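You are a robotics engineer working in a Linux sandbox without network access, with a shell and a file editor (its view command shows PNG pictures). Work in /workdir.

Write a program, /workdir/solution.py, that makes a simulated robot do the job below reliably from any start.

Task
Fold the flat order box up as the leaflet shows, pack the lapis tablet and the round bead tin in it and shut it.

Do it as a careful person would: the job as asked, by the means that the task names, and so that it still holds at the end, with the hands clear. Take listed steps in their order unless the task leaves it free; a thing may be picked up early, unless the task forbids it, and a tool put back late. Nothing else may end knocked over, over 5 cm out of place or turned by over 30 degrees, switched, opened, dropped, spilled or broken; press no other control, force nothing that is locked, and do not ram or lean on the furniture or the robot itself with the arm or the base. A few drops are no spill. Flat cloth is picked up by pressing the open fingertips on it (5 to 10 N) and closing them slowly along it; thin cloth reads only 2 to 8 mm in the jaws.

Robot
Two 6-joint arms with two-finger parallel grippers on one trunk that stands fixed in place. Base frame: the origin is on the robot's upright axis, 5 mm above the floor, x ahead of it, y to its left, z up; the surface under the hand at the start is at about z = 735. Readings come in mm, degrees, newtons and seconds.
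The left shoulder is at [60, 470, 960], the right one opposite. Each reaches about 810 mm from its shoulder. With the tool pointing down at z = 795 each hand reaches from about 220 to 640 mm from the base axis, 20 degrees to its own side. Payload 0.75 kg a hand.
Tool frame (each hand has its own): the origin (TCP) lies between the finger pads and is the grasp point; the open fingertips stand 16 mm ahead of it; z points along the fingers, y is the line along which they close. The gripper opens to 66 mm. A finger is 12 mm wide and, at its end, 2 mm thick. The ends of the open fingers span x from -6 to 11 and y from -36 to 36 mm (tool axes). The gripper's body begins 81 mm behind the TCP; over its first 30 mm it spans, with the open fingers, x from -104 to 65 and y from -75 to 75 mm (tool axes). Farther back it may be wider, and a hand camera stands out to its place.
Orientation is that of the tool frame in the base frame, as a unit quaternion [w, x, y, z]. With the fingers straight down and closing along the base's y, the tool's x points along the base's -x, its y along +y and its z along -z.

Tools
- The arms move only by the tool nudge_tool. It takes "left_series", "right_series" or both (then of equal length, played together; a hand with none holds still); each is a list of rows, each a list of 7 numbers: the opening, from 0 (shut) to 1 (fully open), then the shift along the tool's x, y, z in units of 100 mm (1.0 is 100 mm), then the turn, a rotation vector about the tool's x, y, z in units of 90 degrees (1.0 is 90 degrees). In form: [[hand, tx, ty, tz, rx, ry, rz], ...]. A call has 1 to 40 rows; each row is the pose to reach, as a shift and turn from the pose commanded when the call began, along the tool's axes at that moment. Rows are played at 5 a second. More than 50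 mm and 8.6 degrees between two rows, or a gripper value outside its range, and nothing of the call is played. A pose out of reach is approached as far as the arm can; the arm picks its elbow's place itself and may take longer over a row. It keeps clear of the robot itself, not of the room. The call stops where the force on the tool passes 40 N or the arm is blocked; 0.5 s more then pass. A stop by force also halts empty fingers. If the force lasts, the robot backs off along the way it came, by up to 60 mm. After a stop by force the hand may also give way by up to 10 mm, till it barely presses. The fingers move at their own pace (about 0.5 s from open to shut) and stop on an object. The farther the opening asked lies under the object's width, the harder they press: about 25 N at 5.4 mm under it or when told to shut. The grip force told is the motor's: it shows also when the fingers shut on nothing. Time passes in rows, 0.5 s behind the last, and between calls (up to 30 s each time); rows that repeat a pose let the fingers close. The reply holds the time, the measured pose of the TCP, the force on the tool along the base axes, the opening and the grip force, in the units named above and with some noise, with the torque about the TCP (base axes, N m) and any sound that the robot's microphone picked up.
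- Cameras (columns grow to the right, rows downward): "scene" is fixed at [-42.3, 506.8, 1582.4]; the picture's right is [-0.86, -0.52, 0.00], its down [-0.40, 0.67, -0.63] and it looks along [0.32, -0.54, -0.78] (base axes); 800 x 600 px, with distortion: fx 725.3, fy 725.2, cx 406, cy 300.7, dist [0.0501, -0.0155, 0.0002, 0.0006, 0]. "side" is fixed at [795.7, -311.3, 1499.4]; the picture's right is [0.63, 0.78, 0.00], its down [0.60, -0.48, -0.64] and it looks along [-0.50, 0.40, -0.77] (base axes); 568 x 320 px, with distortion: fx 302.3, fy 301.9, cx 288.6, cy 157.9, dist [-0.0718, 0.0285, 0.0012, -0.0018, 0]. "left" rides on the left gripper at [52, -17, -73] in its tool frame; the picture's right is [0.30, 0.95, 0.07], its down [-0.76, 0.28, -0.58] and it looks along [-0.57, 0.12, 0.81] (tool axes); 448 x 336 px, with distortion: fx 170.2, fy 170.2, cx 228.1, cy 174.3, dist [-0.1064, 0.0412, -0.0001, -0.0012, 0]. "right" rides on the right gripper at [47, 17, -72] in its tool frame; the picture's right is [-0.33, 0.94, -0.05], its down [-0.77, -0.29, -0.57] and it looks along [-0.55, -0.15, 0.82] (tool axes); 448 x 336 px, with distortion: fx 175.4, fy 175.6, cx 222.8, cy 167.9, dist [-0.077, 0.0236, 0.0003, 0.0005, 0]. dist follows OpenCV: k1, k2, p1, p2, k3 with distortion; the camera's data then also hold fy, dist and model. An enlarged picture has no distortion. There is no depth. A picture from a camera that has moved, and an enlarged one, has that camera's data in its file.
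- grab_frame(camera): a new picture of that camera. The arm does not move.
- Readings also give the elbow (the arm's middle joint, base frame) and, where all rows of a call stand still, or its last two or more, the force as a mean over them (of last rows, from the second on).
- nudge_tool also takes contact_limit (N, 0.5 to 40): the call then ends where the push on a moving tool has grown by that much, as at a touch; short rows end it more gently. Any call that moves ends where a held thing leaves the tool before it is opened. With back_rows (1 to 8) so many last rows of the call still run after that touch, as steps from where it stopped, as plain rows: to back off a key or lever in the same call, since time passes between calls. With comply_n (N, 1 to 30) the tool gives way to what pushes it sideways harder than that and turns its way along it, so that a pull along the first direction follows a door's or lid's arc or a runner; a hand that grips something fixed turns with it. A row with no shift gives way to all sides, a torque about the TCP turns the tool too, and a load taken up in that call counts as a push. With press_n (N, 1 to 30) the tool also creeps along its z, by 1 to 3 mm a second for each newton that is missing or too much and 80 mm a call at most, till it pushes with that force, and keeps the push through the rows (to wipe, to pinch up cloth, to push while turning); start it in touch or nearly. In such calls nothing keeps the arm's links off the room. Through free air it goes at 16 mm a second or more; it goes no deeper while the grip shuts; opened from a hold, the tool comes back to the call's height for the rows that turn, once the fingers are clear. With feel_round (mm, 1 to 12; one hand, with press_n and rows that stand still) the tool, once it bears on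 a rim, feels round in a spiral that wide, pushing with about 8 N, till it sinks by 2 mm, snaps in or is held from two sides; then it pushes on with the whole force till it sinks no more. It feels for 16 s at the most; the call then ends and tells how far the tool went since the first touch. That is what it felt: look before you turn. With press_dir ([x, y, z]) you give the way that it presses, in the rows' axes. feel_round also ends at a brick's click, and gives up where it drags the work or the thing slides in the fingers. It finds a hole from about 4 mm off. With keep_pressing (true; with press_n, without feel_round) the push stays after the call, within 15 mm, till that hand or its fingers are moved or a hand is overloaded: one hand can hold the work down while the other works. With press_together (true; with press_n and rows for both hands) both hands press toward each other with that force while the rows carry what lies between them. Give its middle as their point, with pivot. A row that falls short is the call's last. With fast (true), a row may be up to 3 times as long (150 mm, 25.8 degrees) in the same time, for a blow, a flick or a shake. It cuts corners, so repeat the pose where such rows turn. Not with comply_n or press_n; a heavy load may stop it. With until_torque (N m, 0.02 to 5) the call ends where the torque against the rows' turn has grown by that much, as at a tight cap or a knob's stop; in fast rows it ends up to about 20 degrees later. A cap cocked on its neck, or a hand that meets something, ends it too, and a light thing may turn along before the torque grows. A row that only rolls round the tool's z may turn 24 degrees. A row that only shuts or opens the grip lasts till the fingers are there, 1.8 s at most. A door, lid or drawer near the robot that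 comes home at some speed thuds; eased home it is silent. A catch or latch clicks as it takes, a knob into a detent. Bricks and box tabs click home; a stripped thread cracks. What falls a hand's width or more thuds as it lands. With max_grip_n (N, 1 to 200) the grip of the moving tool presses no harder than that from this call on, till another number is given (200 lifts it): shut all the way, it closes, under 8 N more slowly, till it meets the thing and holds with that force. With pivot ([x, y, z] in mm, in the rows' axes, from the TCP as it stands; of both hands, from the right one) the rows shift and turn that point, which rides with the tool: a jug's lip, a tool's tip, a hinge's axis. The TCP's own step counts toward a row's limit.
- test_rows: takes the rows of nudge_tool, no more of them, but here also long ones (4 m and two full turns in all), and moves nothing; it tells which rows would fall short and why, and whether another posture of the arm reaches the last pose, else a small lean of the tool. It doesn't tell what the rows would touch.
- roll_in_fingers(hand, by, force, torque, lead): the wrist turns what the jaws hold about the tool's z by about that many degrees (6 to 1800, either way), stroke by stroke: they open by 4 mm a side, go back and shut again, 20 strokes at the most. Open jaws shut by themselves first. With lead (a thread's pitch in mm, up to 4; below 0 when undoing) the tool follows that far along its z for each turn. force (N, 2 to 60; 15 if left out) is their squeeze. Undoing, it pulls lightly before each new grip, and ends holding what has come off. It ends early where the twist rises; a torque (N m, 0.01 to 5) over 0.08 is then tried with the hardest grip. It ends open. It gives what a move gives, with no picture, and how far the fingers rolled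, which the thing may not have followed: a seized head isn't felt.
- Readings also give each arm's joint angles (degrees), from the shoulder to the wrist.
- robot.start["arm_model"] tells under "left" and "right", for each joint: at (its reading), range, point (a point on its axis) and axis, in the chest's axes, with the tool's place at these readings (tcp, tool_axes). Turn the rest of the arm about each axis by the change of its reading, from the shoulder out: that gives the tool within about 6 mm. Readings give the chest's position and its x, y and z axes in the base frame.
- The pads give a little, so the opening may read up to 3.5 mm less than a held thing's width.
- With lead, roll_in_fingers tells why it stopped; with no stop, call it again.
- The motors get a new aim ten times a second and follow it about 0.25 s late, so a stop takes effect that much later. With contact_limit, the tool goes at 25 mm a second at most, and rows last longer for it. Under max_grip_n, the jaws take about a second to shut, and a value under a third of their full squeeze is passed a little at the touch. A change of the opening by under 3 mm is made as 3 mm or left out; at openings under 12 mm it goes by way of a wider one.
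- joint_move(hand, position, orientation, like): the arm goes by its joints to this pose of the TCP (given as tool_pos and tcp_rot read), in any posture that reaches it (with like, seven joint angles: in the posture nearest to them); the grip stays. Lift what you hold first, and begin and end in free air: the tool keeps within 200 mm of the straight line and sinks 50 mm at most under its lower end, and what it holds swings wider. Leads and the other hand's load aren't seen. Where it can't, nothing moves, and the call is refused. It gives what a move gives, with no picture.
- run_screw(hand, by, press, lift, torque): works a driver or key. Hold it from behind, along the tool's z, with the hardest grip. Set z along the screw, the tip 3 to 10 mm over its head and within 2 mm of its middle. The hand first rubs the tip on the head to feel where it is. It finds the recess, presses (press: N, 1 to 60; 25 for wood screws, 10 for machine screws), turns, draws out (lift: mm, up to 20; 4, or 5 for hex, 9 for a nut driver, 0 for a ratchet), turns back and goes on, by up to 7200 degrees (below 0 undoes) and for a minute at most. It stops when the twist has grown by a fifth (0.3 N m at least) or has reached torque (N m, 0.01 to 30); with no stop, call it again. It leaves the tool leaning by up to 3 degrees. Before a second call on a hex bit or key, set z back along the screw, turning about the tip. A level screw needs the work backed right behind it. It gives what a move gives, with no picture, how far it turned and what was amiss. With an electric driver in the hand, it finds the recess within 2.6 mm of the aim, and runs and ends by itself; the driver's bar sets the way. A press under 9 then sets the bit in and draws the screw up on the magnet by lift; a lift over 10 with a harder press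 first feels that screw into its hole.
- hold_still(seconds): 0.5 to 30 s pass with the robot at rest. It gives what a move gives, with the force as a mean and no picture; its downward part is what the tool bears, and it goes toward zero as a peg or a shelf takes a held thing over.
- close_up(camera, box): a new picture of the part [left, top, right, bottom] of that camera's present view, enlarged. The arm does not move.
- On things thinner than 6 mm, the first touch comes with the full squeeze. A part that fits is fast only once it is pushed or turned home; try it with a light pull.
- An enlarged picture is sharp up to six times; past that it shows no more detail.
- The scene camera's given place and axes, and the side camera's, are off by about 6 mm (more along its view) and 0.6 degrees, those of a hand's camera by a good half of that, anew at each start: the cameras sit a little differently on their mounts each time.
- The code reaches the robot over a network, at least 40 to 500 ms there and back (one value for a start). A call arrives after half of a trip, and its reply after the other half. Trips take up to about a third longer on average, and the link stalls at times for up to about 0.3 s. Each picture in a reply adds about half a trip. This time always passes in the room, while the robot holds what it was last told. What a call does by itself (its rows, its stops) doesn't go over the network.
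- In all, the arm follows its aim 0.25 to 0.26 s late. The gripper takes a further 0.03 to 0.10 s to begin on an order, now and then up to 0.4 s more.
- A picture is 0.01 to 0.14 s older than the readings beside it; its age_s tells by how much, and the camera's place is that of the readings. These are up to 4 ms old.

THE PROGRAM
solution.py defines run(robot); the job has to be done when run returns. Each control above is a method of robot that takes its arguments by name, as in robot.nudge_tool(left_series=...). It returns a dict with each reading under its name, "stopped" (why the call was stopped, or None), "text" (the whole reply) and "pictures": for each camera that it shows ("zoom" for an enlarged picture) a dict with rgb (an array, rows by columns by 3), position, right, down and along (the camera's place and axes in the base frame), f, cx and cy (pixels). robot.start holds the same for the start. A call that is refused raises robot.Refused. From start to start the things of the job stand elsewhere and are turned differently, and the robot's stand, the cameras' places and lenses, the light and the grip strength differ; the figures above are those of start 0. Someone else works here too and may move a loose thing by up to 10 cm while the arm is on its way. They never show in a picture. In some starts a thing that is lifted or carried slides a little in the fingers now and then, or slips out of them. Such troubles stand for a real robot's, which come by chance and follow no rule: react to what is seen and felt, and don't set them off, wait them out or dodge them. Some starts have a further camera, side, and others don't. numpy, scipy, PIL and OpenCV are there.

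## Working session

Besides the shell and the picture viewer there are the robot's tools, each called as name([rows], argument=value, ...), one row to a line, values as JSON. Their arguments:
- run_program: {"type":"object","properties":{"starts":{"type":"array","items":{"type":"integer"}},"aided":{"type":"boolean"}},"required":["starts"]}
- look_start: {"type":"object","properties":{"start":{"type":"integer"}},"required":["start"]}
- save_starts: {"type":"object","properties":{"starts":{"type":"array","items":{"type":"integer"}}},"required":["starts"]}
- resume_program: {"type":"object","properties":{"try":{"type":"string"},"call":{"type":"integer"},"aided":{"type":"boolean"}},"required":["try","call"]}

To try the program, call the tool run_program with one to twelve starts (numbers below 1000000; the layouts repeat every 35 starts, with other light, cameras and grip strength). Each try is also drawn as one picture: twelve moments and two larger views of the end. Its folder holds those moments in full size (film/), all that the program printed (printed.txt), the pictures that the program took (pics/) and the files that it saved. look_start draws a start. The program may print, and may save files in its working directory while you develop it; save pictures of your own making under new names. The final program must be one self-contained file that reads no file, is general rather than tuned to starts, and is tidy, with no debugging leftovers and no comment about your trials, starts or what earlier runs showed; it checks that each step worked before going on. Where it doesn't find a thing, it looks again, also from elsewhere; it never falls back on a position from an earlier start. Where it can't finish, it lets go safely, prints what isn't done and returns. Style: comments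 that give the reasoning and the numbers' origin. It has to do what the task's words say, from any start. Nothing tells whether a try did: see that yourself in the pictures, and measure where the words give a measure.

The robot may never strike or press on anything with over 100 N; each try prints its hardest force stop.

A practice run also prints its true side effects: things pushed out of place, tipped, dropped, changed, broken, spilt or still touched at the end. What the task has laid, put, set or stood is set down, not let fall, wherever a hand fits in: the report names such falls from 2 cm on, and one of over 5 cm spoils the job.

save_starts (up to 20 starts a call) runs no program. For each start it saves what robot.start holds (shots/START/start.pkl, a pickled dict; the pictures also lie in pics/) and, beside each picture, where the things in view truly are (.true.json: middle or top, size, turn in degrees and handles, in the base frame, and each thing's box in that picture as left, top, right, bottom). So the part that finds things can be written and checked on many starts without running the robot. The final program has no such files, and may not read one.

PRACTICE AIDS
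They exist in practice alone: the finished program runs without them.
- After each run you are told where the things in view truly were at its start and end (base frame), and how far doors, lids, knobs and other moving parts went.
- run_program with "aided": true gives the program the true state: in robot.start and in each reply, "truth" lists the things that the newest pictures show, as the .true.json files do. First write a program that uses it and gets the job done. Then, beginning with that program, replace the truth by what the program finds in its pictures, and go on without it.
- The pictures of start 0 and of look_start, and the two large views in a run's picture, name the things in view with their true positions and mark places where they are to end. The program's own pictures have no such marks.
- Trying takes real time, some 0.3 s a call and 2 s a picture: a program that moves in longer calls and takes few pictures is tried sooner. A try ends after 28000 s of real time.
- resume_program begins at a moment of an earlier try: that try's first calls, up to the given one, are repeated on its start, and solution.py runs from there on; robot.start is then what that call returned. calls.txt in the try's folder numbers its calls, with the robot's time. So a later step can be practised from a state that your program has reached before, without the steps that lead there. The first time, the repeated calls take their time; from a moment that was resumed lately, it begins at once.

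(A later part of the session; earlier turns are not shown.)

run_program(starts=[28,194,319,321,325,331,333,335,338,339,341,342], aided=true)

```text
start 28: the program ran to its end; ended at 1292 s after 755 calls; force stops 0; side effects: none; picture: runs/089_start28/film.png
truly, at the start (base frame, mm): flat order box middle [284.0, -236.0, 748.0], turned 140.0 degrees; lapis tablet middle [467.0, -78.0, 755.0], turned -8.0 degrees; flat order box inside top [283.0, -238.0, 749.0], turned 140.0 degrees; round bead tin middle [394.0, 7.0, 755.0], turned 79.0 degrees; order box leaflet middle [462.0, -532.0, 879.0], turned -130.0 degrees; flat order box left side middle [366.0, -303.0, 748.0], turned to -0.0 degrees (shut 90.0, open 0.0); flat order box left back ear middle [302.0, -381.0, 748.0], turned to 0.0 degrees (shut 90.0, open 0.0); flat order box left front ear middle [431.0, -224.0, 748.0], turned to -0.0 degrees (shut 90.0, open 0.0); flat order box back wall middle [220.0, -314.0, 748.0], turned to -0.0 degrees (shut 90.0, open 0.0); flat order box left lid wing middle [231.0, -451.0, 748.0], turned to 0.0 degrees (shut 90.0, open 0.0); flat order box front wall middle [348.0, -158.0, 748.0], turned to -0.0 degrees (shut 90.0, open 0.0); flat order box wall top middle [366.0, -137.0, 748.0], turned to -0.0 degrees (shut 90.0, open 0.0); flat order box lid middle [159.0, -388.0, 748.0], turned to 0.0 degrees (shut 90.0, open 0.0); flat order box inner wall middle [383.0, -117.0, 748.0], turned to 0.0 degrees (shut 90.0, open 0.0); flat order box right side middle [203.0, -169.0, 748.0], turned to -0.0 degrees (shut 90.0, open 0.0); flat order box right front ear middle [268.0, -90.0, 748.0], turned to -0.0 degrees (shut 90.0, open 0.0)
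truly, at the end (base frame, mm): flat order box middle [393.0, 75.0, 748.0], turned -171.0 degrees; lapis tablet middle [367.0, 64.0, 758.0], turned 100.0 degrees; round bead tin middle [430.0, 72.0, 758.0], turned 89.0 degrees; flat order box wall top middle [381.0, 148.0, 796.0], turned to 91.6 degrees (shut 90.0, open 0.0); flat order box front wall middle [380.0, 151.0, 772.0], turned to 89.4 degrees (shut 90.0, open 0.0); order box leaflet middle [462.0, -532.0, 879.0], turned -130.0 degrees; flat order box inner wall middle [381.0, 144.0, 772.0], turned to 87.5 degrees (shut 90.0, open 0.0); flat order box lid flap middle [382.0, 141.0, 773.0], turned to 89.6 degrees (shut 90.0, open 0.0); flat order box lid middle [393.0, 71.0, 794.0], turned to 90.7 degrees (shut 90.0, open 0.0); flat order box right lid wing middle [316.0, 61.0, 776.0], turned to 87.7 degrees (shut 90.0, open 0.0); flat order box right side middle [312.0, 62.0, 772.0], turned to 89.5 degrees (shut 90.0, open 0.0); flat order box left lid wing middle [470.0, 86.0, 776.0], turned to 87.7 degrees (shut 90.0, open 0.0); flat order box left side middle [473.0, 88.0, 772.0], turned to 89.4 degrees (shut 90.0, open 0.0); flat order box right back ear middle [350.0, -4.0, 772.0], turned to 93.9 degrees (shut 90.0, open 0.0); flat order box back wall middle [405.0, 0.0, 772.0], turned to 90.6 degrees (shut 90.0, open 0.0); flat order box left back ear middle [458.0, 13.0, 772.0], turned to 92.9 degrees (shut 90.0, open 0.0)
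truly, parts that move: flat order box left side turns from 90 (shut) to 0 (open) degrees: -0 at the start, -0 to 139.6 on the way, 89.4 at the end; flat order box left back ear turns from 90 (shut) to 0 (open) degrees: 0 at the start, -10.6 to 172 on the way, 92.9 at the end; flat order box left front ear turns from 90 (shut) to 0 (open) degrees: -0 at the start, -10.6 to 165.3 on the way, 89.6 at the end; flat order box back wall turns from 90 (shut) to 0 (open) degrees: -0 at the start, -1.2 to 90.7 on the way, 90.6 at the end; flat order box left lid wing turns from 90 (shut) to 0 (open) degrees: 0 at the start, 0 to 104.7 on the way, 87.7 at the end; flat order box front wall turns from 90 (shut) to 0 (open) degrees: -0 at the start, -0 to 90.6 on the way, 89.4 at the end; flat order box wall top turns from 90 (shut) to 0 (open) degrees: -0 at the start, -0 to 96.7 on the way, 91.6 at the end; flat order box lid turns from 90 (shut) to 0 (open) degrees: 0 at the start, -3.2 to 90.7 on the way, 90.7 at the end

start 194: the program ran to its end; ended at 845 s after 640 calls; force stops 0; side effects: none; picture: runs/089_start194/film.png
truly, at the start (base frame, mm): flat order box middle [390.0, -166.0, 732.0], turned -177.0 degrees; lapis tablet middle [496.0, 13.0, 740.0], turned 144.0 degrees; flat order box inside top [390.0, -168.0, 734.0], turned -177.0 degrees; round bead tin middle [283.0, 75.0, 740.0], turned -143.0 degrees; flat order box lid middle [401.0, -362.0, 732.0], turned to 0.0 degrees (shut 90.0, open 0.0); flat order box back wall middle [396.0, -267.0, 732.0], turned to -0.0 degrees (shut 90.0, open 0.0); flat order box left lid wing middle [497.0, -359.0, 732.0], turned to 0.0 degrees (shut 90.0, open 0.0); flat order box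 left back ear middle [501.0, -260.0, 732.0], turned to 0.0 degrees (shut 90.0, open 0.0); flat order box lid flap middle [407.0, -453.0, 732.0], turned to 0.0 degrees (shut 90.0, open 0.0); flat order box right lid wing middle [307.0, -371.0, 732.0], turned to 0.0 degrees (shut 90.0, open 0.0); flat order box right back ear middle [290.0, -273.0, 732.0], turned to 0.0 degrees (shut 90.0, open 0.0); flat order box left side middle [495.0, -160.0, 732.0], turned to -0.0 degrees (shut 90.0, open 0.0); order box leaflet middle [695.0, -332.0, 863.0], turned -89.0 degrees; flat order box right side middle [284.0, -173.0, 732.0], turned to -0.0 degrees (shut 90.0, open 0.0); flat order box front wall middle [384.0, -66.0, 732.0], turned to -0.0 degrees (shut 90.0, open 0.0); flat order box left front ear middle [489.0, -58.0, 732.0], turned to -0.0 degrees (shut 90.0, open 0.0)
truly, at the end (base frame, mm): flat order box middle [353.0, 80.0, 732.0], turned -168.0 degrees; flat order box wall top middle [339.0, 152.0, 780.0], turned to 92.3 degrees (shut 90.0, open 0.0); flat order box front wall middle [338.0, 156.0, 756.0], turned to 89.4 degrees (shut 90.0, open 0.0); flat order box inner wall middle [339.0, 149.0, 756.0], turned to 86.9 degrees (shut 90.0, open 0.0); flat order box lid flap middle [340.0, 146.0, 758.0], turned to 89.9 degrees (shut 90.0, open 0.0); flat order box right front ear middle [287.0, 142.0, 757.0], turned to 89.6 degrees (shut 90.0, open 0.0); flat order box lid middle [354.0, 76.0, 779.0], turned to 90.4 degrees (shut 90.0, open 0.0); flat order box left lid wing middle [430.0, 94.0, 761.0], turned to 87.7 degrees (shut 90.0, open 0.0); flat order box left side middle [433.0, 97.0, 756.0], turned to 89.4 degrees (shut 90.0, open 0.0); flat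 order box right lid wing middle [277.0, 63.0, 761.0], turned to 87.7 degrees (shut 90.0, open 0.0); flat order box right side middle [273.0, 64.0, 756.0], turned to 89.4 degrees (shut 90.0, open 0.0); flat order box left back ear middle [421.0, 21.0, 757.0], turned to 92.5 degrees (shut 90.0, open 0.0); flat order box back wall middle [369.0, 5.0, 756.0], turned to 90.6 degrees (shut 90.0, open 0.0); flat order box right back ear middle [314.0, -1.0, 757.0], turned to 93.0 degrees (shut 90.0, open 0.0); order box leaflet middle [695.0, -332.0, 863.0], turned -89.0 degrees
truly, parts that move: flat order box lid turns from 90 (shut) to 0 (open) degrees: 0 at the start, -3.2 to 90.4 on the way, 90.4 at the end; flat order box back wall turns from 90 (shut) to 0 (open) degrees: -0 at the start, -1.2 to 90.6 on the way, 90.6 at the end; flat order box left lid wing turns from 90 (shut) to 0 (open) degrees: 0 at the start, 0 to 114 on the way, 87.7 at the end; flat order box left back ear turns from 90 (shut) to 0 (open) degrees: 0 at the start, -6.5 to 172 on the way, 92.5 at the end; flat order box lid flap turns from 90 (shut) to 0 (open) degrees: 0 at the start, 0 to 146 on the way, 89.9 at the end; flat order box right lid wing turns from 90 (shut) to 0 (open) degrees: 0 at the start, 0 to 103.9 on the way, 87.7 at the end; flat order box right back ear turns from 90 (shut) to 0 (open) degrees: 0 at the start, -9.9 to 168.8 on the way, 93 at the end; flat order box left side turns from 90 (shut) to 0 (open) degrees: -0 at the start, -0 to 137.7 on the way, 89.4 at the end

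start 319: the program ran to its end; ended at 1065 s after 707 calls; force stops 0; side effects: none; picture: runs/089_start319/film.png
truly, at the start (base frame, mm): flat order box middle [422.0, -75.0, 746.0], turned 166.0 degrees; lapis tablet middle [419.0, 185.0, 754.0], turned 24.0 degrees; flat order box inside top [421.0, -76.0, 748.0], turned 166.0 degrees; round bead tin middle [334.0, 125.0, 754.0], turned -5.0 degrees; flat order box right back ear middle [294.0, -145.0, 746.0], turned to 0.0 degrees (shut 90.0, open 0.0); flat order box back wall middle [396.0, -172.0, 746.0], turned to -0.0 degrees (shut 90.0, open 0.0); flat order box right side middle [319.0, -48.0, 746.0], turned to -0.0 degrees (shut 90.0, open 0.0); flat order box right lid wing middle [279.0, -244.0, 746.0], turned to 0.0 degrees (shut 90.0, open 0.0); flat order box inner wall middle [460.0, 75.0, 746.0], turned to 0.0 degrees (shut 90.0, open 0.0); flat order box lid middle [372.0, -265.0, 746.0], turned to 0.0 degrees (shut 90.0, open 0.0); flat order box wall top middle [454.0, 49.0, 746.0], turned to -0.0 degrees (shut 90.0, open 0.0); flat order box right front ear middle [345.0, 51.0, 746.0], turned to -0.0 degrees (shut 90.0, open 0.0); flat order box left back ear middle [499.0, -198.0, 746.0], turned to 0.0 degrees (shut 90.0, open 0.0); flat order box front wall middle [447.0, 23.0, 746.0], turned to -0.0 degrees (shut 90.0, open 0.0); flat order box left side middle [524.0, -101.0, 746.0], turned to -0.0 degrees (shut 90.0, open 0.0); flat order box left lid wing middle [464.0, -292.0, 746.0], turned to 0.0 degrees (shut 90.0, open 0.0)
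truly, at the end (base frame, mm): flat order box middle [362.0, 86.0, 746.0], turned -166.0 degrees; lapis tablet middle [337.0, 77.0, 757.0], turned 104.0 degrees; flat order box inside top [363.0, 84.0, 748.0], turned -166.0 degrees; round bead tin middle [400.0, 92.0, 757.0], turned 8.0 degrees; flat order box wall top middle [344.0, 157.0, 794.0], turned to 92.2 degrees (shut 90.0, open 0.0); flat order box front wall middle [343.0, 161.0, 771.0], turned to 89.4 degrees (shut 90.0, open 0.0); flat order box left front ear middle [395.0, 170.0, 771.0], turned to 89.6 degrees (shut 90.0, open 0.0); flat order box inner wall middle [345.0, 154.0, 771.0], turned to 86.9 degrees (shut 90.0, open 0.0); flat order box lid flap middle [346.0, 151.0, 768.0], turned to 88.4 degrees (shut 90.0, open 0.0); flat order box right front ear middle [293.0, 144.0, 771.0], turned to 89.6 degrees (shut 90.0, open 0.0); flat order box lid middle [363.0, 82.0, 791.0], turned to 92.0 degrees (shut 90.0, open 0.0); flat order box left side middle [441.0, 106.0, 771.0], turned to 89.7 degrees (shut 90.0, open 0.0); flat order box left lid wing middle [438.0, 103.0, 773.0], turned to 87.8 degrees (shut 90.0, open 0.0); flat order box right lid wing middle [288.0, 65.0, 773.0], turned to 87.8 degrees (shut 90.0, open 0.0); flat order box right side middle [283.0, 66.0, 771.0], turned to 89.7 degrees (shut 90.0, open 0.0); flat order box left back ear middle [433.0, 31.0, 771.0], turned to 95.0 degrees (shut 90.0, open 0.0)
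truly, parts that move: flat order box right back ear turns from 90 (shut) to 0 (open) degrees: 0 at the start, -11.1 to 172 on the way, 95.2 at the end; flat order box back wall turns from 90 (shut) to 0 (open) degrees: -0 at the start, -1.3 to 90.7 on the way, 90.7 at the end; flat order box right side turns from 90 (shut) to 0 (open) degrees: -0 at the start, -0 to 139.8 on the way, 89.7 at the end; flat order box right lid wing turns from 90 (shut) to 0 (open) degrees: 0 at the start, 0 to 109.6 on the way, 87.8 at the end; flat order box inner wall turns from 90 (shut) to 0 (open) degrees: 0 at the start, 0 to 109.6 on the way, 86.9 at the end; flat order box lid turns from 90 (shut) to 0 (open) degrees: 0 at the start, -3.3 to 92.5 on the way, 92 at the end; flat order box wall top turns from 90 (shut) to 0 (open) degrees: -0 at the start, -0 to 97.6 on the way, 92.2 at the end; flat order box right front ear turns from 90 (shut) to 0 (open) degrees: -0 at the start, -11.1 to 164.1 on the way, 89.6 at the end

start 321: the program ran to its end; ended at 1199 s after 750 calls; force stops 0; side effects: none; picture: runs/089_start321/film.png
truly, at the start (base frame, mm): flat order box middle [462.0, -202.0, 735.0], turned 161.0 degrees; lapis tablet middle [369.0, 16.0, 742.0], turned 127.0 degrees; flat order box inside top [461.0, -204.0, 736.0], turned 161.0 degrees; round bead tin middle [537.0, 65.0, 742.0], turned -159.0 degrees; flat order box back wall middle [430.0, -298.0, 735.0], turned to -0.0 degrees (shut 90.0, open 0.0); flat order box lid middle [400.0, -388.0, 735.0], turned to 0.0 degrees (shut 90.0, open 0.0); flat order box right back ear middle [330.0, -264.0, 735.0], turned to 0.0 degrees (shut 90.0, open 0.0); flat order box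 left back ear middle [530.0, -331.0, 735.0], turned to 0.0 degrees (shut 90.0, open 0.0); flat order box right lid wing middle [308.0, -361.0, 735.0], turned to 0.0 degrees (shut 90.0, open 0.0); flat order box left lid wing middle [489.0, -421.0, 735.0], turned to 0.0 degrees (shut 90.0, open 0.0); flat order box right side middle [362.0, -169.0, 735.0], turned to -0.0 degrees (shut 90.0, open 0.0); flat order box left side middle [562.0, -236.0, 735.0], turned to -0.0 degrees (shut 90.0, open 0.0); flat order box lid flap middle [371.0, -474.0, 735.0], turned to 0.0 degrees (shut 90.0, open 0.0); flat order box front wall middle [494.0, -107.0, 735.0], turned to -0.0 degrees (shut 90.0, open 0.0); flat order box right front ear middle [395.0, -71.0, 735.0], turned to -0.0 degrees (shut 90.0, open 0.0); flat order box wall top middle [503.0, -81.0, 735.0], turned to -0.0 degrees (shut 90.0, open 0.0)
truly, at the end (base frame, mm): flat order box middle [366.0, 85.0, 735.0], turned -168.0 degrees; lapis tablet middle [338.0, 76.0, 745.0], turned 102.0 degrees; flat order box inside top [366.0, 83.0, 736.0], turned -168.0 degrees; round bead tin middle [403.0, 88.0, 745.0], turned 93.0 degrees; flat order box wall top middle [350.0, 156.0, 782.0], turned to 93.8 degrees (shut 90.0, open 0.0); flat order box front wall middle [350.0, 160.0, 759.0], turned to 89.4 degrees (shut 90.0, open 0.0); flat order box inner wall middle [351.0, 153.0, 758.0], turned to 85.4 degrees (shut 90.0, open 0.0); flat order box lid flap middle [352.0, 150.0, 756.0], turned to 88.4 degrees (shut 90.0, open 0.0); flat order box right front ear middle [299.0, 145.0, 759.0], turned to 89.6 degrees (shut 90.0, open 0.0); flat order box lid middle [367.0, 80.0, 779.0], turned to 92.0 degrees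 (shut 90.0, open 0.0); flat order box left side middle [446.0, 102.0, 759.0], turned to 89.6 degrees (shut 90.0, open 0.0); flat order box left lid wing middle [442.0, 99.0, 761.0], turned to 87.8 degrees (shut 90.0, open 0.0); flat order box right lid wing middle [290.0, 66.0, 761.0], turned to 87.8 degrees (shut 90.0, open 0.0); flat order box right side middle [286.0, 67.0, 759.0], turned to 89.7 degrees (shut 90.0, open 0.0); flat order box left back ear middle [434.0, 26.0, 759.0], turned to 93.8 degrees (shut 90.0, open 0.0); flat order box back wall middle [382.0, 10.0, 759.0], turned to 90.6 degrees (shut 90.0, open 0.0)
truly, parts that move: flat order box back wall turns from 90 (shut) to 0 (open) degrees: -0 at the start, -1.3 to 90.7 on the way, 90.6 at the end; flat order box lid turns from 90 (shut) to 0 (open) degrees: 0 at the start, -3.2 to 92 on the way, 92 at the end; flat order box right back ear turns from 90 (shut) to 0 (open) degrees: 0 at the start, -10.5 to 172 on the way, 94.2 at the end; flat order box left back ear turns from 90 (shut) to 0 (open) degrees: 0 at the start, -13.9 to 167.7 on the way, 93.8 at the end; flat order box right lid wing turns from 90 (shut) to 0 (open) degrees: 0 at the start, 0 to 104.7 on the way, 87.8 at the end; flat order box left lid wing turns from 90 (shut) to 0 (open) degrees: 0 at the start, 0 to 103.3 on the way, 87.8 at the end; flat order box right side turns from 90 (shut) to 0 (open) degrees: -0 at the start, -0 to 139.6 on the way, 89.7 at the end; flat order box left side turns from 90 (shut) to 0 (open) degrees: -0 at the start, -0 to 141.2 on the way, 89.6 at the end

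start 325: the program ran to its end; ended at 889 s after 640 calls; force stops 0; side effects: none; picture: runs/089_start325/film.png
truly, at the start (base frame, mm): flat order box middle [336.0, -86.0, 742.0], turned 166.0 degrees; lapis tablet middle [511.0, 225.0, 748.0], turned -22.0 degrees; flat order box inside top [335.0, -88.0, 743.0], turned 166.0 degrees; round bead tin middle [343.0, 163.0, 749.0], turned -117.0 degrees; flat order box right back ear middle [210.0, -158.0, 742.0], turned to 0.0 degrees (shut 90.0, open 0.0); flat order box right side middle [233.0, -61.0, 742.0], turned to -0.0 degrees (shut 90.0, open 0.0); flat order box back wall middle [312.0, -184.0, 742.0], turned to -0.0 degrees (shut 90.0, open 0.0); flat order box right front ear middle [258.0, 39.0, 742.0], turned to -0.0 degrees (shut 90.0, open 0.0); flat order box inner wall middle [373.0, 65.0, 742.0], turned to 0.0 degrees (shut 90.0, open 0.0); flat order box wall top middle [366.0, 38.0, 742.0], turned to -0.0 degrees (shut 90.0, open 0.0); flat order box front wall middle [360.0, 12.0, 742.0], turned to -0.0 degrees (shut 90.0, open 0.0); flat order box right lid wing middle [196.0, -257.0, 742.0], turned to 0.0 degrees (shut 90.0, open 0.0); flat order box lid middle [289.0, -277.0, 742.0], turned to 0.0 degrees (shut 90.0, open 0.0); flat order box left back ear middle [414.0, -208.0, 742.0], turned to 0.0 degrees (shut 90.0, open 0.0); flat order box left side middle [439.0, -111.0, 742.0], turned to -0.0 degrees (shut 90.0, open 0.0); flat order box left lid wing middle [381.0, -302.0, 742.0], turned to 0.0 degrees (shut 90.0, open 0.0)
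truly, at the end (base frame, mm): flat order box middle [369.0, 93.0, 742.0], turned -168.0 degrees; lapis tablet middle [343.0, 86.0, 751.0], turned 102.0 degrees; flat order box inside top [370.0, 92.0, 743.0], turned -168.0 degrees; round bead tin middle [408.0, 95.0, 752.0], turned -107.0 degrees; flat order box wall top middle [354.0, 165.0, 790.0], turned to 93.7 degrees (shut 90.0, open 0.0); flat order box front wall middle [354.0, 169.0, 766.0], turned to 89.4 degrees (shut 90.0, open 0.0); flat order box inner wall middle [355.0, 162.0, 766.0], turned to 85.4 degrees (shut 90.0, open 0.0); flat order box right front ear middle [303.0, 155.0, 766.0], turned to 89.6 degrees (shut 90.0, open 0.0); flat order box left front ear middle [406.0, 176.0, 766.0], turned to 89.6 degrees (shut 90.0, open 0.0); flat order box lid flap middle [356.0, 158.0, 764.0], turned to 88.3 degrees (shut 90.0, open 0.0); flat order box lid middle [370.0, 89.0, 786.0], turned to 92.1 degrees (shut 90.0, open 0.0); flat order box right lid wing middle [294.0, 75.0, 768.0], turned to 87.8 degrees (shut 90.0, open 0.0); flat order box right side middle [290.0, 77.0, 766.0], turned to 89.7 degrees (shut 90.0, open 0.0); flat order box left lid wing middle [446.0, 107.0, 768.0], turned to 87.8 degrees (shut 90.0, open 0.0); flat order box left side middle [449.0, 110.0, 766.0], turned to 89.6 degrees (shut 90.0, open 0.0); flat order box right back ear middle [330.0, 13.0, 766.0], turned to 94.2 degrees (shut 90.0, open 0.0)
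truly, parts that move: flat order box right back ear turns from 90 (shut) to 0 (open) degrees: 0 at the start, -13.5 to 172 on the way, 94.2 at the end; flat order box right side turns from 90 (shut) to 0 (open) degrees: -0 at the start, -0 to 141 on the way, 89.7 at the end; flat order box back wall turns from 90 (shut) to 0 (open) degrees: -0 at the start, -1.2 to 90.6 on the way, 90.6 at the end; flat order box right front ear turns from 90 (shut) to 0 (open) degrees: -0 at the start, -13.5 to 165.2 on the way, 89.6 at the end; flat order box inner wall turns from 90 (shut) to 0 (open) degrees: 0 at the start, 0 to 108 on the way, 85.4 at the end; flat order box wall top turns from 90 (shut) to 0 (open) degrees: -0 at the start, -0 to 97.5 on the way, 93.7 at the end; flat order box front wall turns from 90 (shut) to 0 (open) degrees: -0 at the start, -0 to 90.6 on the way, 89.4 at the end; flat order box right lid wing turns from 90 (shut) to 0 (open) degrees: 0 at the start, 0 to 103.6 on the way, 87.8 at the end

start 331: the program ran to its end; ended at 1151 s after 759 calls; force stops 0; side effects: none; picture: runs/089_start331/film.png
truly, at the start (base frame, mm): flat order box middle [427.0, -49.0, 750.0], turned 161.0 degrees; lapis tablet middle [497.0, 169.0, 757.0], turned -121.0 degrees; flat order box inside top [426.0, -51.0, 752.0], turned 161.0 degrees; round bead tin middle [468.0, 249.0, 758.0], turned -21.0 degrees; flat order box right back ear middle [294.0, -109.0, 750.0], turned to 0.0 degrees (shut 90.0, open 0.0); flat order box back wall middle [393.0, -144.0, 750.0], turned to -0.0 degrees (shut 90.0, open 0.0); flat order box right side middle [327.0, -14.0, 750.0], turned to -0.0 degrees (shut 90.0, open 0.0); flat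 order box right lid wing middle [271.0, -205.0, 750.0], turned to 0.0 degrees (shut 90.0, open 0.0); flat order box lid middle [362.0, -234.0, 750.0], turned to -0.0 degrees (shut 90.0, open 0.0); flat order box left back ear middle [493.0, -178.0, 750.0], turned to 0.0 degrees (shut 90.0, open 0.0); flat order box right front ear middle [361.0, 83.0, 750.0], turned to -0.0 degrees (shut 90.0, open 0.0); flat order box front wall middle [460.0, 46.0, 750.0], turned to -0.0 degrees (shut 90.0, open 0.0); flat order box left side middle [526.0, -84.0, 750.0], turned to -0.0 degrees (shut 90.0, open 0.0); flat order box left lid wing middle [450.0, -269.0, 750.0], turned to 0.0 degrees (shut 90.0, open 0.0); flat order box wall top middle [469.0, 72.0, 750.0], turned to -0.0 degrees (shut 90.0, open 0.0); flat order box lid flap middle [331.0, -320.0, 750.0], turned to 0.0 degrees (shut 90.0, open 0.0)
truly, at the end (base frame, mm): flat order box middle [373.0, 91.0, 750.0], turned -171.0 degrees; lapis tablet middle [346.0, 88.0, 760.0], turned -81.0 degrees; flat order box inside top [373.0, 89.0, 752.0], turned -171.0 degrees; round bead tin middle [410.0, 90.0, 761.0], turned -12.0 degrees; flat order box wall top middle [362.0, 164.0, 798.0], turned to 93.3 degrees (shut 90.0, open 0.0); flat order box front wall middle [361.0, 167.0, 774.0], turned to 89.4 degrees (shut 90.0, open 0.0); flat order box right front ear middle [310.0, 156.0, 774.0], turned to 89.6 degrees (shut 90.0, open 0.0); flat order box inner wall middle [362.0, 160.0, 774.0], turned to 85.8 degrees (shut 90.0, open 0.0); flat order box lid flap middle [363.0, 157.0, 772.0], turned to 88.5 degrees (shut 90.0, open 0.0); flat order box left front ear middle [414.0, 172.0, 774.0], turned to 89.6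 degrees (shut 90.0, open 0.0); flat order box lid middle [374.0, 87.0, 795.0], turned to 92.0 degrees (shut 90.0, open 0.0); flat order box right lid wing middle [296.0, 77.0, 776.0], turned to 87.8 degrees (shut 90.0, open 0.0); flat order box right side middle [292.0, 79.0, 774.0], turned to 89.8 degrees (shut 90.0, open 0.0); flat order box left lid wing middle [450.0, 100.0, 776.0], turned to 87.8 degrees (shut 90.0, open 0.0); flat order box left side middle [454.0, 103.0, 774.0], turned to 89.7 degrees (shut 90.0, open 0.0); flat order box right back ear middle [329.0, 13.0, 774.0], turned to 96.3 degrees (shut 90.0, open 0.0)
truly, parts that move: flat order box right back ear turns from 90 (shut) to 0 (open) degrees: 0 at the start, -9.3 to 172 on the way, 96.3 at the end; flat order box back wall turns from 90 (shut) to 0 (open) degrees: -0 at the start, -1.1 to 90.7 on the way, 90.7 at the end; flat order box right side turns from 90 (shut) to 0 (open) degrees: -0 at the start, -0 to 139 on the way, 89.8 at the end; flat order box right lid wing turns from 90 (shut) to 0 (open) degrees: 0 at the start, 0 to 106.4 on the way, 87.8 at the end; flat order box lid turns from 90 (shut) to 0 (open) degrees: -0 at the start, -3.2 to 92 on the way, 92 at the end; flat order box left back ear turns from 90 (shut) to 0 (open) degrees: 0 at the start, -20.4 to 172 on the way, 95.2 at the end; flat order box right front ear turns from 90 (shut) to 0 (open) degrees: -0 at the start, -9.3 to 164.6 on the way, 89.6 at the end; flat order box front wall turns from 90 (shut) to 0 (open) degrees: -0 at the start, -0 to 90.5 on the way, 89.4 at the end

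start 333: the program ran to its end; ended at 1021 s after 653 calls; force stops 0; side effects: none; picture: runs/089_start333/film.png
truly, at the start (base frame, mm): flat order box middle [345.0, -145.0, 749.0], turned -173.0 degrees; lapis tablet middle [412.0, 87.0, 756.0], turned -65.0 degrees; flat order box inside top [345.0, -146.0, 751.0], turned -173.0 degrees; round bead tin middle [412.0, 251.0, 756.0], turned 123.0 degrees; flat order box back wall middle [357.0, -245.0, 749.0], turned to -0.0 degrees (shut 90.0, open 0.0); flat order box left back ear middle [462.0, -231.0, 749.0], turned to 0.0 degrees (shut 90.0, open 0.0); flat order box left side middle [449.0, -131.0, 749.0], turned to -0.0 degrees (shut 90.0, open 0.0); flat order box right back ear middle [253.0, -257.0, 749.0], turned to 0.0 degrees (shut 90.0, open 0.0); flat order box right side middle [240.0, -158.0, 749.0], turned to -0.0 degrees (shut 90.0, open 0.0); flat order box lid middle [369.0, -339.0, 749.0], turned to 0.0 degrees (shut 90.0, open 0.0); flat order box front wall middle [332.0, -45.0, 749.0], turned to -0.0 degrees (shut 90.0, open 0.0); flat order box left lid wing middle [464.0, -331.0, 749.0], turned to 0.0 degrees (shut 90.0, open 0.0); flat order box left front ear middle [437.0, -30.0, 749.0], turned to -0.0 degrees (shut 90.0, open 0.0); flat order box wall top middle [329.0, -18.0, 749.0], turned to -0.0 degrees (shut 90.0, open 0.0); flat order box right lid wing middle [275.0, -354.0, 749.0], turned to 0.0 degrees (shut 90.0, open 0.0); flat order box right front ear middle [227.0, -56.0, 749.0], turned to -0.0 degrees (shut 90.0, open 0.0)
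truly, at the end (base frame, mm): flat order box middle [364.0, 79.0, 749.0], turned -174.0 degrees; lapis tablet middle [337.0, 73.0, 759.0], turned -82.0 degrees; round bead tin middle [403.0, 78.0, 759.0], turned 132.0 degrees; flat order box wall top middle [357.0, 152.0, 797.0], turned to 93.9 degrees (shut 90.0, open 0.0); flat order box front wall middle [357.0, 155.0, 773.0], turned to 89.4 degrees (shut 90.0, open 0.0); flat order box inner wall middle [357.0, 148.0, 773.0], turned to 85.3 degrees (shut 90.0, open 0.0); flat order box lid flap middle [358.0, 145.0, 771.0], turned to 88.2 degrees (shut 90.0, open 0.0); flat order box lid middle [365.0, 74.0, 794.0], turned to 92.0 degrees (shut 90.0, open 0.0); flat order box right side middle [283.0, 71.0, 773.0], turned to 89.6 degrees (shut 90.0, open 0.0); flat order box right lid wing middle [287.0, 69.0, 775.0], turned to 87.8 degrees (shut 90.0, open 0.0); flat order box left lid wing middle [442.0, 84.0, 775.0], turned to 87.8 degrees (shut 90.0, open 0.0); flat order box left side middle [446.0, 87.0, 773.0], turned to 89.6 degrees (shut 90.0, open 0.0); flat order box right back ear middle [317.0, 2.0, 773.0], turned to 93.7 degrees (shut 90.0, open 0.0); flat order box back wall middle [372.0, 3.0, 773.0], turned to 90.6 degrees (shut 90.0, open 0.0); flat order box left back ear middle [426.0, 13.0, 773.0], turned to 93.4 degrees (shut 90.0, open 0.0); order box leaflet middle [676.0, -160.0, 880.0], turned -87.0 degrees
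truly, parts that move: flat order box back wall turns from 90 (shut) to 0 (open) degrees: -0 at the start, -1.1 to 90.7 on the way, 90.6 at the end; flat order box left back ear turns from 90 (shut) to 0 (open) degrees: 0 at the start, -12.6 to 171.2 on the way, 93.4 at the end; flat order box left side turns from 90 (shut) to 0 (open) degrees: -0 at the start, -0 to 140.6 on the way, 89.6 at the end; flat order box right back ear turns from 90 (shut) to 0 (open) degrees: 0 at the start, -17.5 to 172 on the way, 93.7 at the end; flat order box right side turns from 90 (shut) to 0 (open) degrees: -0 at the start, -0 to 142.3 on the way, 89.6 at the end; flat order box lid turns from 90 (shut) to 0 (open) degrees: 0 at the start, -3.2 to 92 on the way, 92 at the end; flat order box front wall turns from 90 (shut) to 0 (open) degrees: -0 at the start, -0 to 90.5 on the way, 89.4 at the end; flat order box left lid wing turns from 90 (shut) to 0 (open) degrees: 0 at the start, 0 to 107 on the way, 87.8 at the end

start 335: the program ran to its end; ended at 1074 s after 699 calls; force stops 0; side effects: none; picture: runs/089_start335/film.png
truly, at the start (base frame, mm): flat order box middle [403.0, -224.0, 733.0], turned -171.0 degrees; lapis tablet middle [509.0, 36.0, 740.0], turned -33.0 degrees; flat order box inside top [403.0, -226.0, 734.0], turned -171.0 degrees; round bead tin middle [397.0, 24.0, 740.0], turned -175.0 degrees; flat order box inner wall middle [379.0, -71.0, 733.0], turned to 0.0 degrees (shut 90.0, open 0.0); flat order box back wall middle [418.0, -324.0, 733.0], turned to -0.0 degrees (shut 90.0, open 0.0); flat order box lid middle [433.0, -418.0, 733.0], turned to 0.0 degrees (shut 90.0, open 0.0); flat order box left back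 ear middle [522.0, -307.0, 733.0], turned to 0.0 degrees (shut 90.0, open 0.0); flat order box wall top middle [384.0, -98.0, 733.0], turned to -0.0 degrees (shut 90.0, open 0.0); flat order box left lid wing middle [527.0, -407.0, 733.0], turned to 0.0 degrees (shut 90.0, open 0.0); flat order box front wall middle [388.0, -125.0, 733.0], turned to -0.0 degrees (shut 90.0, open 0.0); flat order box right front ear middle [283.0, -139.0, 733.0], turned to -0.0 degrees (shut 90.0, open 0.0); order box leaflet middle [712.0, -406.0, 864.0], turned -86.0 degrees; flat order box right lid wing middle [339.0, -436.0, 733.0], turned to 0.0 degrees (shut 90.0, open 0.0); flat order box right back ear middle [314.0, -339.0, 733.0], turned to 0.0 degrees (shut 90.0, open 0.0); flat order box left side middle [507.0, -208.0, 733.0], turned to -0.0 degrees (shut 90.0, open 0.0)
truly, at the end (base frame, mm): flat order box middle [359.0, 78.0, 733.0], turned -172.0 degrees; lapis tablet middle [332.0, 68.0, 743.0], turned 98.0 degrees; flat order box inside top [360.0, 76.0, 734.0], turned -172.0 degrees; round bead tin middle [396.0, 76.0, 743.0], turned 133.0 degrees; flat order box wall top middle [349.0, 151.0, 780.0], turned to 93.0 degrees (shut 90.0, open 0.0); flat order box front wall middle [349.0, 154.0, 757.0], turned to 89.4 degrees (shut 90.0, open 0.0); flat order box inner wall middle [350.0, 147.0, 757.0], turned to 86.1 degrees (shut 90.0, open 0.0); flat order box right front ear middle [297.0, 144.0, 757.0], turned to 89.6 degrees (shut 90.0, open 0.0); flat order box lid flap middle [350.0, 144.0, 754.0], turned to 88.2 degrees (shut 90.0, open 0.0); flat order box lid middle [360.0, 73.0, 777.0], turned to 92.1 degrees (shut 90.0, open 0.0); flat order box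 right side middle [278.0, 67.0, 757.0], turned to 89.6 degrees (shut 90.0, open 0.0); flat order box right lid wing middle [283.0, 65.0, 759.0], turned to 87.8 degrees (shut 90.0, open 0.0); flat order box left lid wing middle [437.0, 86.0, 759.0], turned to 87.8 degrees (shut 90.0, open 0.0); flat order box left side middle [440.0, 89.0, 757.0], turned to 89.6 degrees (shut 90.0, open 0.0); flat order box right back ear middle [315.0, -1.0, 757.0], turned to 92.8 degrees (shut 90.0, open 0.0); flat order box back wall middle [370.0, 2.0, 757.0], turned to 90.6 degrees (shut 90.0, open 0.0)
truly, parts that move: flat order box inner wall turns from 90 (shut) to 0 (open) degrees: 0 at the start, 0 to 108.2 on the way, 86.1 at the end; flat order box back wall turns from 90 (shut) to 0 (open) degrees: -0 at the start, -1 to 90.6 on the way, 90.6 at the end; flat order box lid turns from 90 (shut) to 0 (open) degrees: 0 at the start, -3.2 to 92.1 on the way, 92.1 at the end; flat order box left back ear turns from 90 (shut) to 0 (open) degrees: 0 at the start, -9.7 to 172 on the way, 93.5 at the end; flat order box wall top turns from 90 (shut) to 0 (open) degrees: -0 at the start, -0 to 97.2 on the way, 93 at the end; flat order box left lid wing turns from 90 (shut) to 0 (open) degrees: 0 at the start, 0 to 107.8 on the way, 87.8 at the end; flat order box front wall turns from 90 (shut) to 0 (open) degrees: -0 at the start, -0 to 90.6 on the way, 89.4 at the end; flat order box right front ear turns from 90 (shut) to 0 (open) degrees: -0 at the start, -10.4 to 165 on the way, 89.6 at the end

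start 338: the program ran to its end; ended at 1064 s after 758 calls; force stops 0; side effects: none; picture: runs/089_start338/film.png
truly, at the start (base frame, mm): flat order box middle [401.0, -142.0, 747.0], turned 163.0 degrees; lapis tablet middle [406.0, 233.0, 754.0], turned -161.0 degrees; flat order box inside top [400.0, -144.0, 748.0], turned 163.0 degrees; round bead tin middle [300.0, 158.0, 754.0], turned 167.0 degrees; flat order box right side middle [300.0, -111.0, 747.0], turned to -0.0 degrees (shut 90.0, open 0.0); flat order box right front ear middle [330.0, -13.0, 747.0], turned to -0.0 degrees (shut 90.0, open 0.0); flat order box inner wall middle [447.0, 6.0, 747.0], turned to 0.0 degrees (shut 90.0, open 0.0); flat order box right back ear middle [270.0, -206.0, 747.0], turned to 0.0 degrees (shut 90.0, open 0.0); flat order box wall top middle [439.0, -20.0, 747.0], turned to -0.0 degrees (shut 90.0, open 0.0); flat order box back wall middle [371.0, -238.0, 747.0], turned to -0.0 degrees (shut 90.0, open 0.0); flat order box front wall middle [431.0, -46.0, 747.0], turned to -0.0 degrees (shut 90.0, open 0.0); flat order box left side middle [501.0, -174.0, 747.0], turned to -0.0 degrees (shut 90.0, open 0.0); flat order box right lid wing middle [250.0, -304.0, 747.0], turned to 0.0 degrees (shut 90.0, open 0.0); flat order box lid middle [342.0, -329.0, 747.0], turned to -0.0 degrees (shut 90.0, open 0.0); flat order box left back ear middle [471.0, -269.0, 747.0], turned to 0.0 degrees (shut 90.0, open 0.0); flat order box left front ear middle [532.0, -76.0, 747.0], turned to -0.0 degrees (shut 90.0, open 0.0)
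truly, at the end (base frame, mm): flat order box middle [344.0, 93.0, 747.0], turned -174.0 degrees; flat order box lid flap middle [335.0, 172.0, 796.0], turned to 53.6 degrees (shut 90.0, open 0.0); flat order box wall top middle [336.0, 166.0, 795.0], turned to 93.2 degrees (shut 90.0, open 0.0); flat order box front wall middle [335.0, 169.0, 771.0], turned to 89.4 degrees (shut 90.0, open 0.0); flat order box inner wall middle [336.0, 162.0, 771.0], turned to 85.9 degrees (shut 90.0, open 0.0); flat order box lid middle [344.0, 88.0, 803.0], turned to 83.1 degrees (shut 90.0, open 0.0); flat order box right lid wing middle [267.0, 84.0, 785.0], turned to 87.6 degrees (shut 90.0, open 0.0); flat order box right side middle [263.0, 84.0, 771.0], turned to 89.6 degrees (shut 90.0, open 0.0); flat order box left lid wing middle [421.0, 102.0, 785.0], turned to 87.6 degrees (shut 90.0, open 0.0); flat order box left side middle [425.0, 102.0, 771.0], turned to 89.6 degrees (shut 90.0, open 0.0); flat order box right back ear middle [297.0, 16.0, 771.0], turned to 93.2 degrees (shut 90.0, open 0.0); flat order box back wall middle [352.0, 17.0, 771.0], turned to 90.6 degrees (shut 90.0, open 0.0)
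truly, parts that move: flat order box right side turns from 90 (shut) to 0 (open) degrees: -0 at the start, -0 to 140.4 on the way, 89.6 at the end; flat order box right front ear turns from 90 (shut) to 0 (open) degrees: -0 at the start, -12.3 to 163.4 on the way, 89.6 at the end; flat order box inner wall turns from 90 (shut) to 0 (open) degrees: 0 at the start, 0 to 107.7 on the way, 85.9 at the end; flat order box right back ear turns from 90 (shut) to 0 (open) degrees: 0 at the start, -12.3 to 172 on the way, 93.2 at the end; flat order box wall top turns from 90 (shut) to 0 (open) degrees: -0 at the start, -0 to 97.1 on the way, 93.2 at the end; flat order box back wall turns from 90 (shut) to 0 (open) degrees: -0 at the start, -1 to 90.7 on the way, 90.6 at the end; flat order box front wall turns from 90 (shut) to 0 (open) degrees: -0 at the start, -0 to 90.6 on the way, 89.4 at the end; flat order box left side turns from 90 (shut) to 0 (open) degrees: -0 at the start, -0 to 143.6 on the way, 89.6 at the end

start 339: the program ran to its end; ended at 1260 s after 777 calls; force stops 0; side effects: none; picture: runs/089_start339/film.png
truly, at the start (base frame, mm): flat order box middle [369.0, -187.0, 748.0], turned -176.0 degrees; lapis tablet middle [511.0, 165.0, 755.0], turned 74.0 degrees; flat order box inside top [369.0, -188.0, 749.0], turned -176.0 degrees; round bead tin middle [286.0, 100.0, 755.0], turned 127.0 degrees; flat order box back wall middle [376.0, -287.0, 748.0], turned to -0.0 degrees (shut 90.0, open 0.0); flat order box right side middle [263.0, -195.0, 748.0], turned to -0.0 degrees (shut 90.0, open 0.0); flat order box left side middle [474.0, -179.0, 748.0], turned to -0.0 degrees (shut 90.0, open 0.0); flat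 order box front wall middle [361.0, -86.0, 748.0], turned to -0.0 degrees (shut 90.0, open 0.0); flat order box inner wall middle [357.0, -32.0, 748.0], turned to 0.0 degrees (shut 90.0, open 0.0); flat order box right back ear middle [271.0, -294.0, 748.0], turned to 0.0 degrees (shut 90.0, open 0.0); flat order box wall top middle [359.0, -59.0, 748.0], turned to -0.0 degrees (shut 90.0, open 0.0); flat order box left back ear middle [481.0, -279.0, 748.0], turned to 0.0 degrees (shut 90.0, open 0.0); flat order box right front ear middle [256.0, -92.0, 748.0], turned to -0.0 degrees (shut 90.0, open 0.0); flat order box left front ear middle [466.0, -77.0, 748.0], turned to -0.0 degrees (shut 90.0, open 0.0); flat order box lid middle [383.0, -382.0, 748.0], turned to 0.0 degrees (shut 90.0, open 0.0); order box leaflet middle [652.0, -162.0, 879.0], turned -83.0 degrees
truly, at the end (base frame, mm): flat order box wall top middle [337.0, 164.0, 796.0], turned to 92.6 degrees (shut 90.0, open 0.0); flat order box front wall middle [336.0, 167.0, 772.0], turned to 89.4 degrees (shut 90.0, open 0.0); flat order box inner wall middle [339.0, 160.0, 772.0], turned to 86.5 degrees (shut 90.0, open 0.0); flat order box lid flap middle [340.0, 157.0, 773.0], turned to 89.5 degrees (shut 90.0, open 0.0); flat order box lid middle [363.0, 90.0, 794.0], turned to 90.8 degrees (shut 90.0, open 0.0); flat order box left lid wing middle [435.0, 118.0, 776.0], turned to 87.7 degrees (shut 90.0, open 0.0); flat order box left side middle [439.0, 121.0, 772.0], turned to 89.5 degrees (shut 90.0, open 0.0); flat order box right lid wing middle [288.0, 67.0, 776.0], turned to 87.9 degrees (shut 90.0, open 0.0); flat order box right side middle [284.0, 68.0, 772.0], turned to 90.6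 degrees (shut 90.0, open 0.0); flat order box left back ear middle [436.0, 45.0, 772.0], turned to 94.3 degrees (shut 90.0, open 0.0); flat order box back wall middle [386.0, 22.0, 772.0], turned to 90.5 degrees (shut 90.0, open 0.0); order box leaflet middle [652.0, -162.0, 879.0], turned -83.0 degrees
truly, parts that move: flat order box back wall turns from 90 (shut) to 0 (open) degrees: -0 at the start, -2.4 to 90.7 on the way, 90.5 at the end; flat order box right side turns from 90 (shut) to 0 (open) degrees: -0 at the start, -0 to 140.2 on the way, 90.6 at the end; flat order box left side turns from 90 (shut) to 0 (open) degrees: -0 at the start, -0 to 138.1 on the way, 89.5 at the end; flat order box front wall turns from 90 (shut) to 0 (open) degrees: -0 at the start, -0 to 90.5 on the way, 89.4 at the end; flat order box inner wall turns from 90 (shut) to 0 (open) degrees: 0 at the start, 0 to 123.1 on the way, 86.5 at the end; flat order box right back ear turns from 90 (shut) to 0 (open) degrees: 0 at the start, -11.9 to 172 on the way, 97.2 at the end; flat order box wall top turns from 90 (shut) to 0 (open) degrees: -0 at the start, -0 to 96.6 on the way, 92.6 at the end; flat order box left back ear turns from 90 (shut) to 0 (open) degrees: 0 at the start, -7.5 to 172 on the way, 94.3 at the end

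start 341: the program ran to its end; ended at 1050 s after 729 calls; force stops 0; side effects: none; picture: runs/089_start341/film.png
truly, at the start (base frame, mm): flat order box middle [424.0, -234.0, 735.0], turned 144.0 degrees; lapis tablet middle [570.0, 107.0, 742.0], turned 92.0 degrees; flat order box inside top [423.0, -236.0, 736.0], turned 144.0 degrees; round bead tin middle [452.0, -8.0, 743.0], turned 62.0 degrees; flat order box right side middle [339.0, -172.0, 735.0], turned to 0.0 degrees (shut 90.0, open 0.0); flat order box right back ear middle [279.0, -253.0, 735.0], turned to 0.0 degrees (shut 90.0, open 0.0); flat order box back wall middle [364.0, -316.0, 735.0], turned to -0.0 degrees (shut 90.0, open 0.0); flat order box right front ear middle [400.0, -89.0, 735.0], turned to -0.0 degrees (shut 90.0, open 0.0); flat order box front wall middle [484.0, -153.0, 735.0], turned to -0.0 degrees (shut 90.0, open 0.0); flat order box right lid wing middle [229.0, -338.0, 735.0], turned to 0.0 degrees (shut 90.0, open 0.0); flat order box lid middle [307.0, -392.0, 735.0], turned to 0.0 degrees (shut 90.0, open 0.0); flat order box left side middle [509.0, -297.0, 735.0], turned to -0.0 degrees (shut 90.0, open 0.0); flat order box wall top middle [500.0, -131.0, 735.0], turned to -0.0 degrees (shut 90.0, open 0.0); flat order box left back ear middle [449.0, -378.0, 735.0], turned to 0.0 degrees (shut 90.0, open 0.0); flat order box inner wall middle [516.0, -110.0, 735.0], turned to 0.0 degrees (shut 90.0, open 0.0); flat order box left front ear middle [569.0, -215.0, 735.0], turned to -0.0 degrees (shut 90.0, open 0.0)
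truly, at the end (base frame, mm): flat order box middle [356.0, 92.0, 735.0], turned -168.0 degrees; lapis tablet middle [329.0, 84.0, 745.0], turned 101.0 degrees; flat order box inside top [356.0, 90.0, 736.0], turned -168.0 degrees; round bead tin middle [390.0, 93.0, 746.0], turned -50.0 degrees; flat order box wall top middle [341.0, 164.0, 783.0], turned to 92.5 degrees (shut 90.0, open 0.0); flat order box front wall middle [341.0, 167.0, 759.0], turned to 89.4 degrees (shut 90.0, open 0.0); flat order box inner wall middle [342.0, 160.0, 759.0], turned to 86.7 degrees (shut 90.0, open 0.0); flat order box left front ear middle [393.0, 174.0, 759.0], turned to 89.6 degrees (shut 90.0, open 0.0); flat order box lid flap middle [343.0, 157.0, 761.0], turned to 89.5 degrees (shut 90.0, open 0.0); flat order box right front ear middle [290.0, 153.0, 759.0], turned to 89.6 degrees (shut 90.0, open 0.0); flat order box lid middle [357.0, 87.0, 782.0], turned to 90.8 degrees (shut 90.0, open 0.0); flat order box left lid wing middle [433.0, 106.0, 763.0], turned to 87.7 degrees (shut 90.0, open 0.0); flat order box left side middle [436.0, 108.0, 759.0], turned to 89.4 degrees (shut 90.0, open 0.0); flat order box right lid wing middle [280.0, 74.0, 763.0], turned to 87.7 degrees (shut 90.0, open 0.0); flat order box right side middle [276.0, 76.0, 759.0], turned to 89.5 degrees (shut 90.0, open 0.0); flat order box left back ear middle [424.0, 32.0, 759.0], turned to 92.1 degrees (shut 90.0, open 0.0)
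truly, parts that move: flat order box right side turns from 90 (shut) to 0 (open) degrees: 0 at the start, 0 to 139.1 on the way, 89.5 at the end; flat order box right back ear turns from 90 (shut) to 0 (open) degrees: 0 at the start, -9.5 to 167.2 on the way, 93.5 at the end; flat order box back wall turns from 90 (shut) to 0 (open) degrees: -0 at the start, -1.1 to 90.6 on the way, 90.6 at the end; flat order box right front ear turns from 90 (shut) to 0 (open) degrees: -0 at the start, -9.5 to 167.7 on the way, 89.6 at the end; flat order box front wall turns from 90 (shut) to 0 (open) degrees: -0 at the start, -0 to 90.6 on the way, 89.4 at the end; flat order box right lid wing turns from 90 (shut) to 0 (open) degrees: 0 at the start, 0 to 109 on the way, 87.7 at the end; flat order box lid turns from 90 (shut) to 0 (open) degrees: 0 at the start, -3.2 to 90.8 on the way, 90.8 at the end; flat order box left side turns from 90 (shut) to 0 (open) degrees: -0 at the start, -0 to 143.1 on the way, 89.4 at the end

start 342: the program ran to its end; ended at 902 s after 712 calls; force stops 0; side effects: none; picture: runs/089_start342/film.png
truly, at the start (base frame, mm): flat order box middle [403.0, -72.0, 733.0], turned -171.0 degrees; lapis tablet middle [545.0, 80.0, 741.0], turned -161.0 degrees; flat order box inside top [403.0, -74.0, 735.0], turned -171.0 degrees; round bead tin middle [345.0, 215.0, 740.0], turned 78.0 degrees; flat order box inner wall middle [378.0, 81.0, 733.0], turned to 0.0 degrees (shut 90.0, open 0.0); flat order box wall top middle [382.0, 54.0, 733.0], turned to -0.0 degrees (shut 90.0, open 0.0); flat order box right side middle [299.0, -89.0, 733.0], turned to 0.0 degrees (shut 90.0, open 0.0); flat order box front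 wall middle [387.0, 27.0, 733.0], turned to -0.0 degrees (shut 90.0, open 0.0); flat order box right front ear middle [282.0, 12.0, 733.0], turned to -0.0 degrees (shut 90.0, open 0.0); flat order box right back ear middle [315.0, -188.0, 733.0], turned to 0.0 degrees (shut 90.0, open 0.0); flat order box back wall middle [419.0, -172.0, 733.0], turned to -0.0 degrees (shut 90.0, open 0.0); flat order box left front ear middle [491.0, 46.0, 733.0], turned to -0.0 degrees (shut 90.0, open 0.0); flat order box left side middle [507.0, -55.0, 733.0], turned to -0.0 degrees (shut 90.0, open 0.0); flat order box right lid wing middle [341.0, -284.0, 733.0], turned to 0.0 degrees (shut 90.0, open 0.0); flat order box lid middle [435.0, -266.0, 733.0], turned to 0.0 degrees (shut 90.0, open 0.0); flat order box left back ear middle [523.0, -154.0, 733.0], turned to 0.0 degrees (shut 90.0, open 0.0)
truly, at the end (base frame, mm): flat order box middle [364.0, 85.0, 733.0], turned -171.0 degrees; lapis tablet middle [335.0, 79.0, 744.0], turned 101.0 degrees; flat order box inside top [365.0, 84.0, 735.0], turned -171.0 degrees; round bead tin middle [403.0, 82.0, 743.0], turned 87.0 degrees; flat order box wall top middle [352.0, 158.0, 781.0], turned to 90.6 degrees (shut 90.0, open 0.0); flat order box front wall middle [352.0, 161.0, 757.0], turned to 89.4 degrees (shut 90.0, open 0.0); flat order box inner wall middle [353.0, 154.0, 757.0], turned to 88.5 degrees (shut 90.0, open 0.0); flat order box lid flap middle [354.0, 151.0, 755.0], turned to 88.9 degrees (shut 90.0, open 0.0); flat order box lid middle [365.0, 81.0, 778.0], turned to 92.1 degrees (shut 90.0, open 0.0); flat order box right side middle [284.0, 72.0, 757.0], turned to 89.5 degrees (shut 90.0, open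 0.0); flat order box right lid wing middle [288.0, 71.0, 759.0], turned to 87.8 degrees (shut 90.0, open 0.0); flat order box left lid wing middle [441.0, 95.0, 759.0], turned to 87.7 degrees (shut 90.0, open 0.0); flat order box left side middle [445.0, 99.0, 757.0], turned to 89.4 degrees (shut 90.0, open 0.0); flat order box right back ear middle [322.0, 5.0, 757.0], turned to 91.8 degrees (shut 90.0, open 0.0); flat order box back wall middle [377.0, 10.0, 757.0], turned to 90.5 degrees (shut 90.0, open 0.0); flat order box left back ear middle [430.0, 22.0, 757.0], turned to 90.0 degrees (shut 90.0, open 0.0)
truly, parts that move: flat order box inner wall turns from 90 (shut) to 0 (open) degrees: 0 at the start, 0 to 112.4 on the way, 88.5 at the end; flat order box wall top turns from 90 (shut) to 0 (open) degrees: -0 at the start, -0 to 97.8 on the way, 90.6 at the end; flat order box right side turns from 90 (shut) to 0 (open) degrees: 0 at the start, 0 to 139.2 on the way, 89.5 at the end; flat order box front wall turns from 90 (shut) to 0 (open) degrees: -0 at the start, -0 to 90.6 on the way, 89.4 at the end; flat order box right front ear turns from 90 (shut) to 0 (open) degrees: -0 at the start, -9.8 to 166 on the way, 89.6 at the end; flat order box right back ear turns from 90 (shut) to 0 (open) degrees: 0 at the start, -9.8 to 172 on the way, 91.8 at the end; flat order box back wall turns from 90 (shut) to 0 (open) degrees: -0 at the start, -1.2 to 90.6 on the way, 90.5 at the end; flat order box left front ear turns from 90 (shut) to 0 (open) degrees: -0 at the start, -0 to 167.7 on the way, 89.6 at the end
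```

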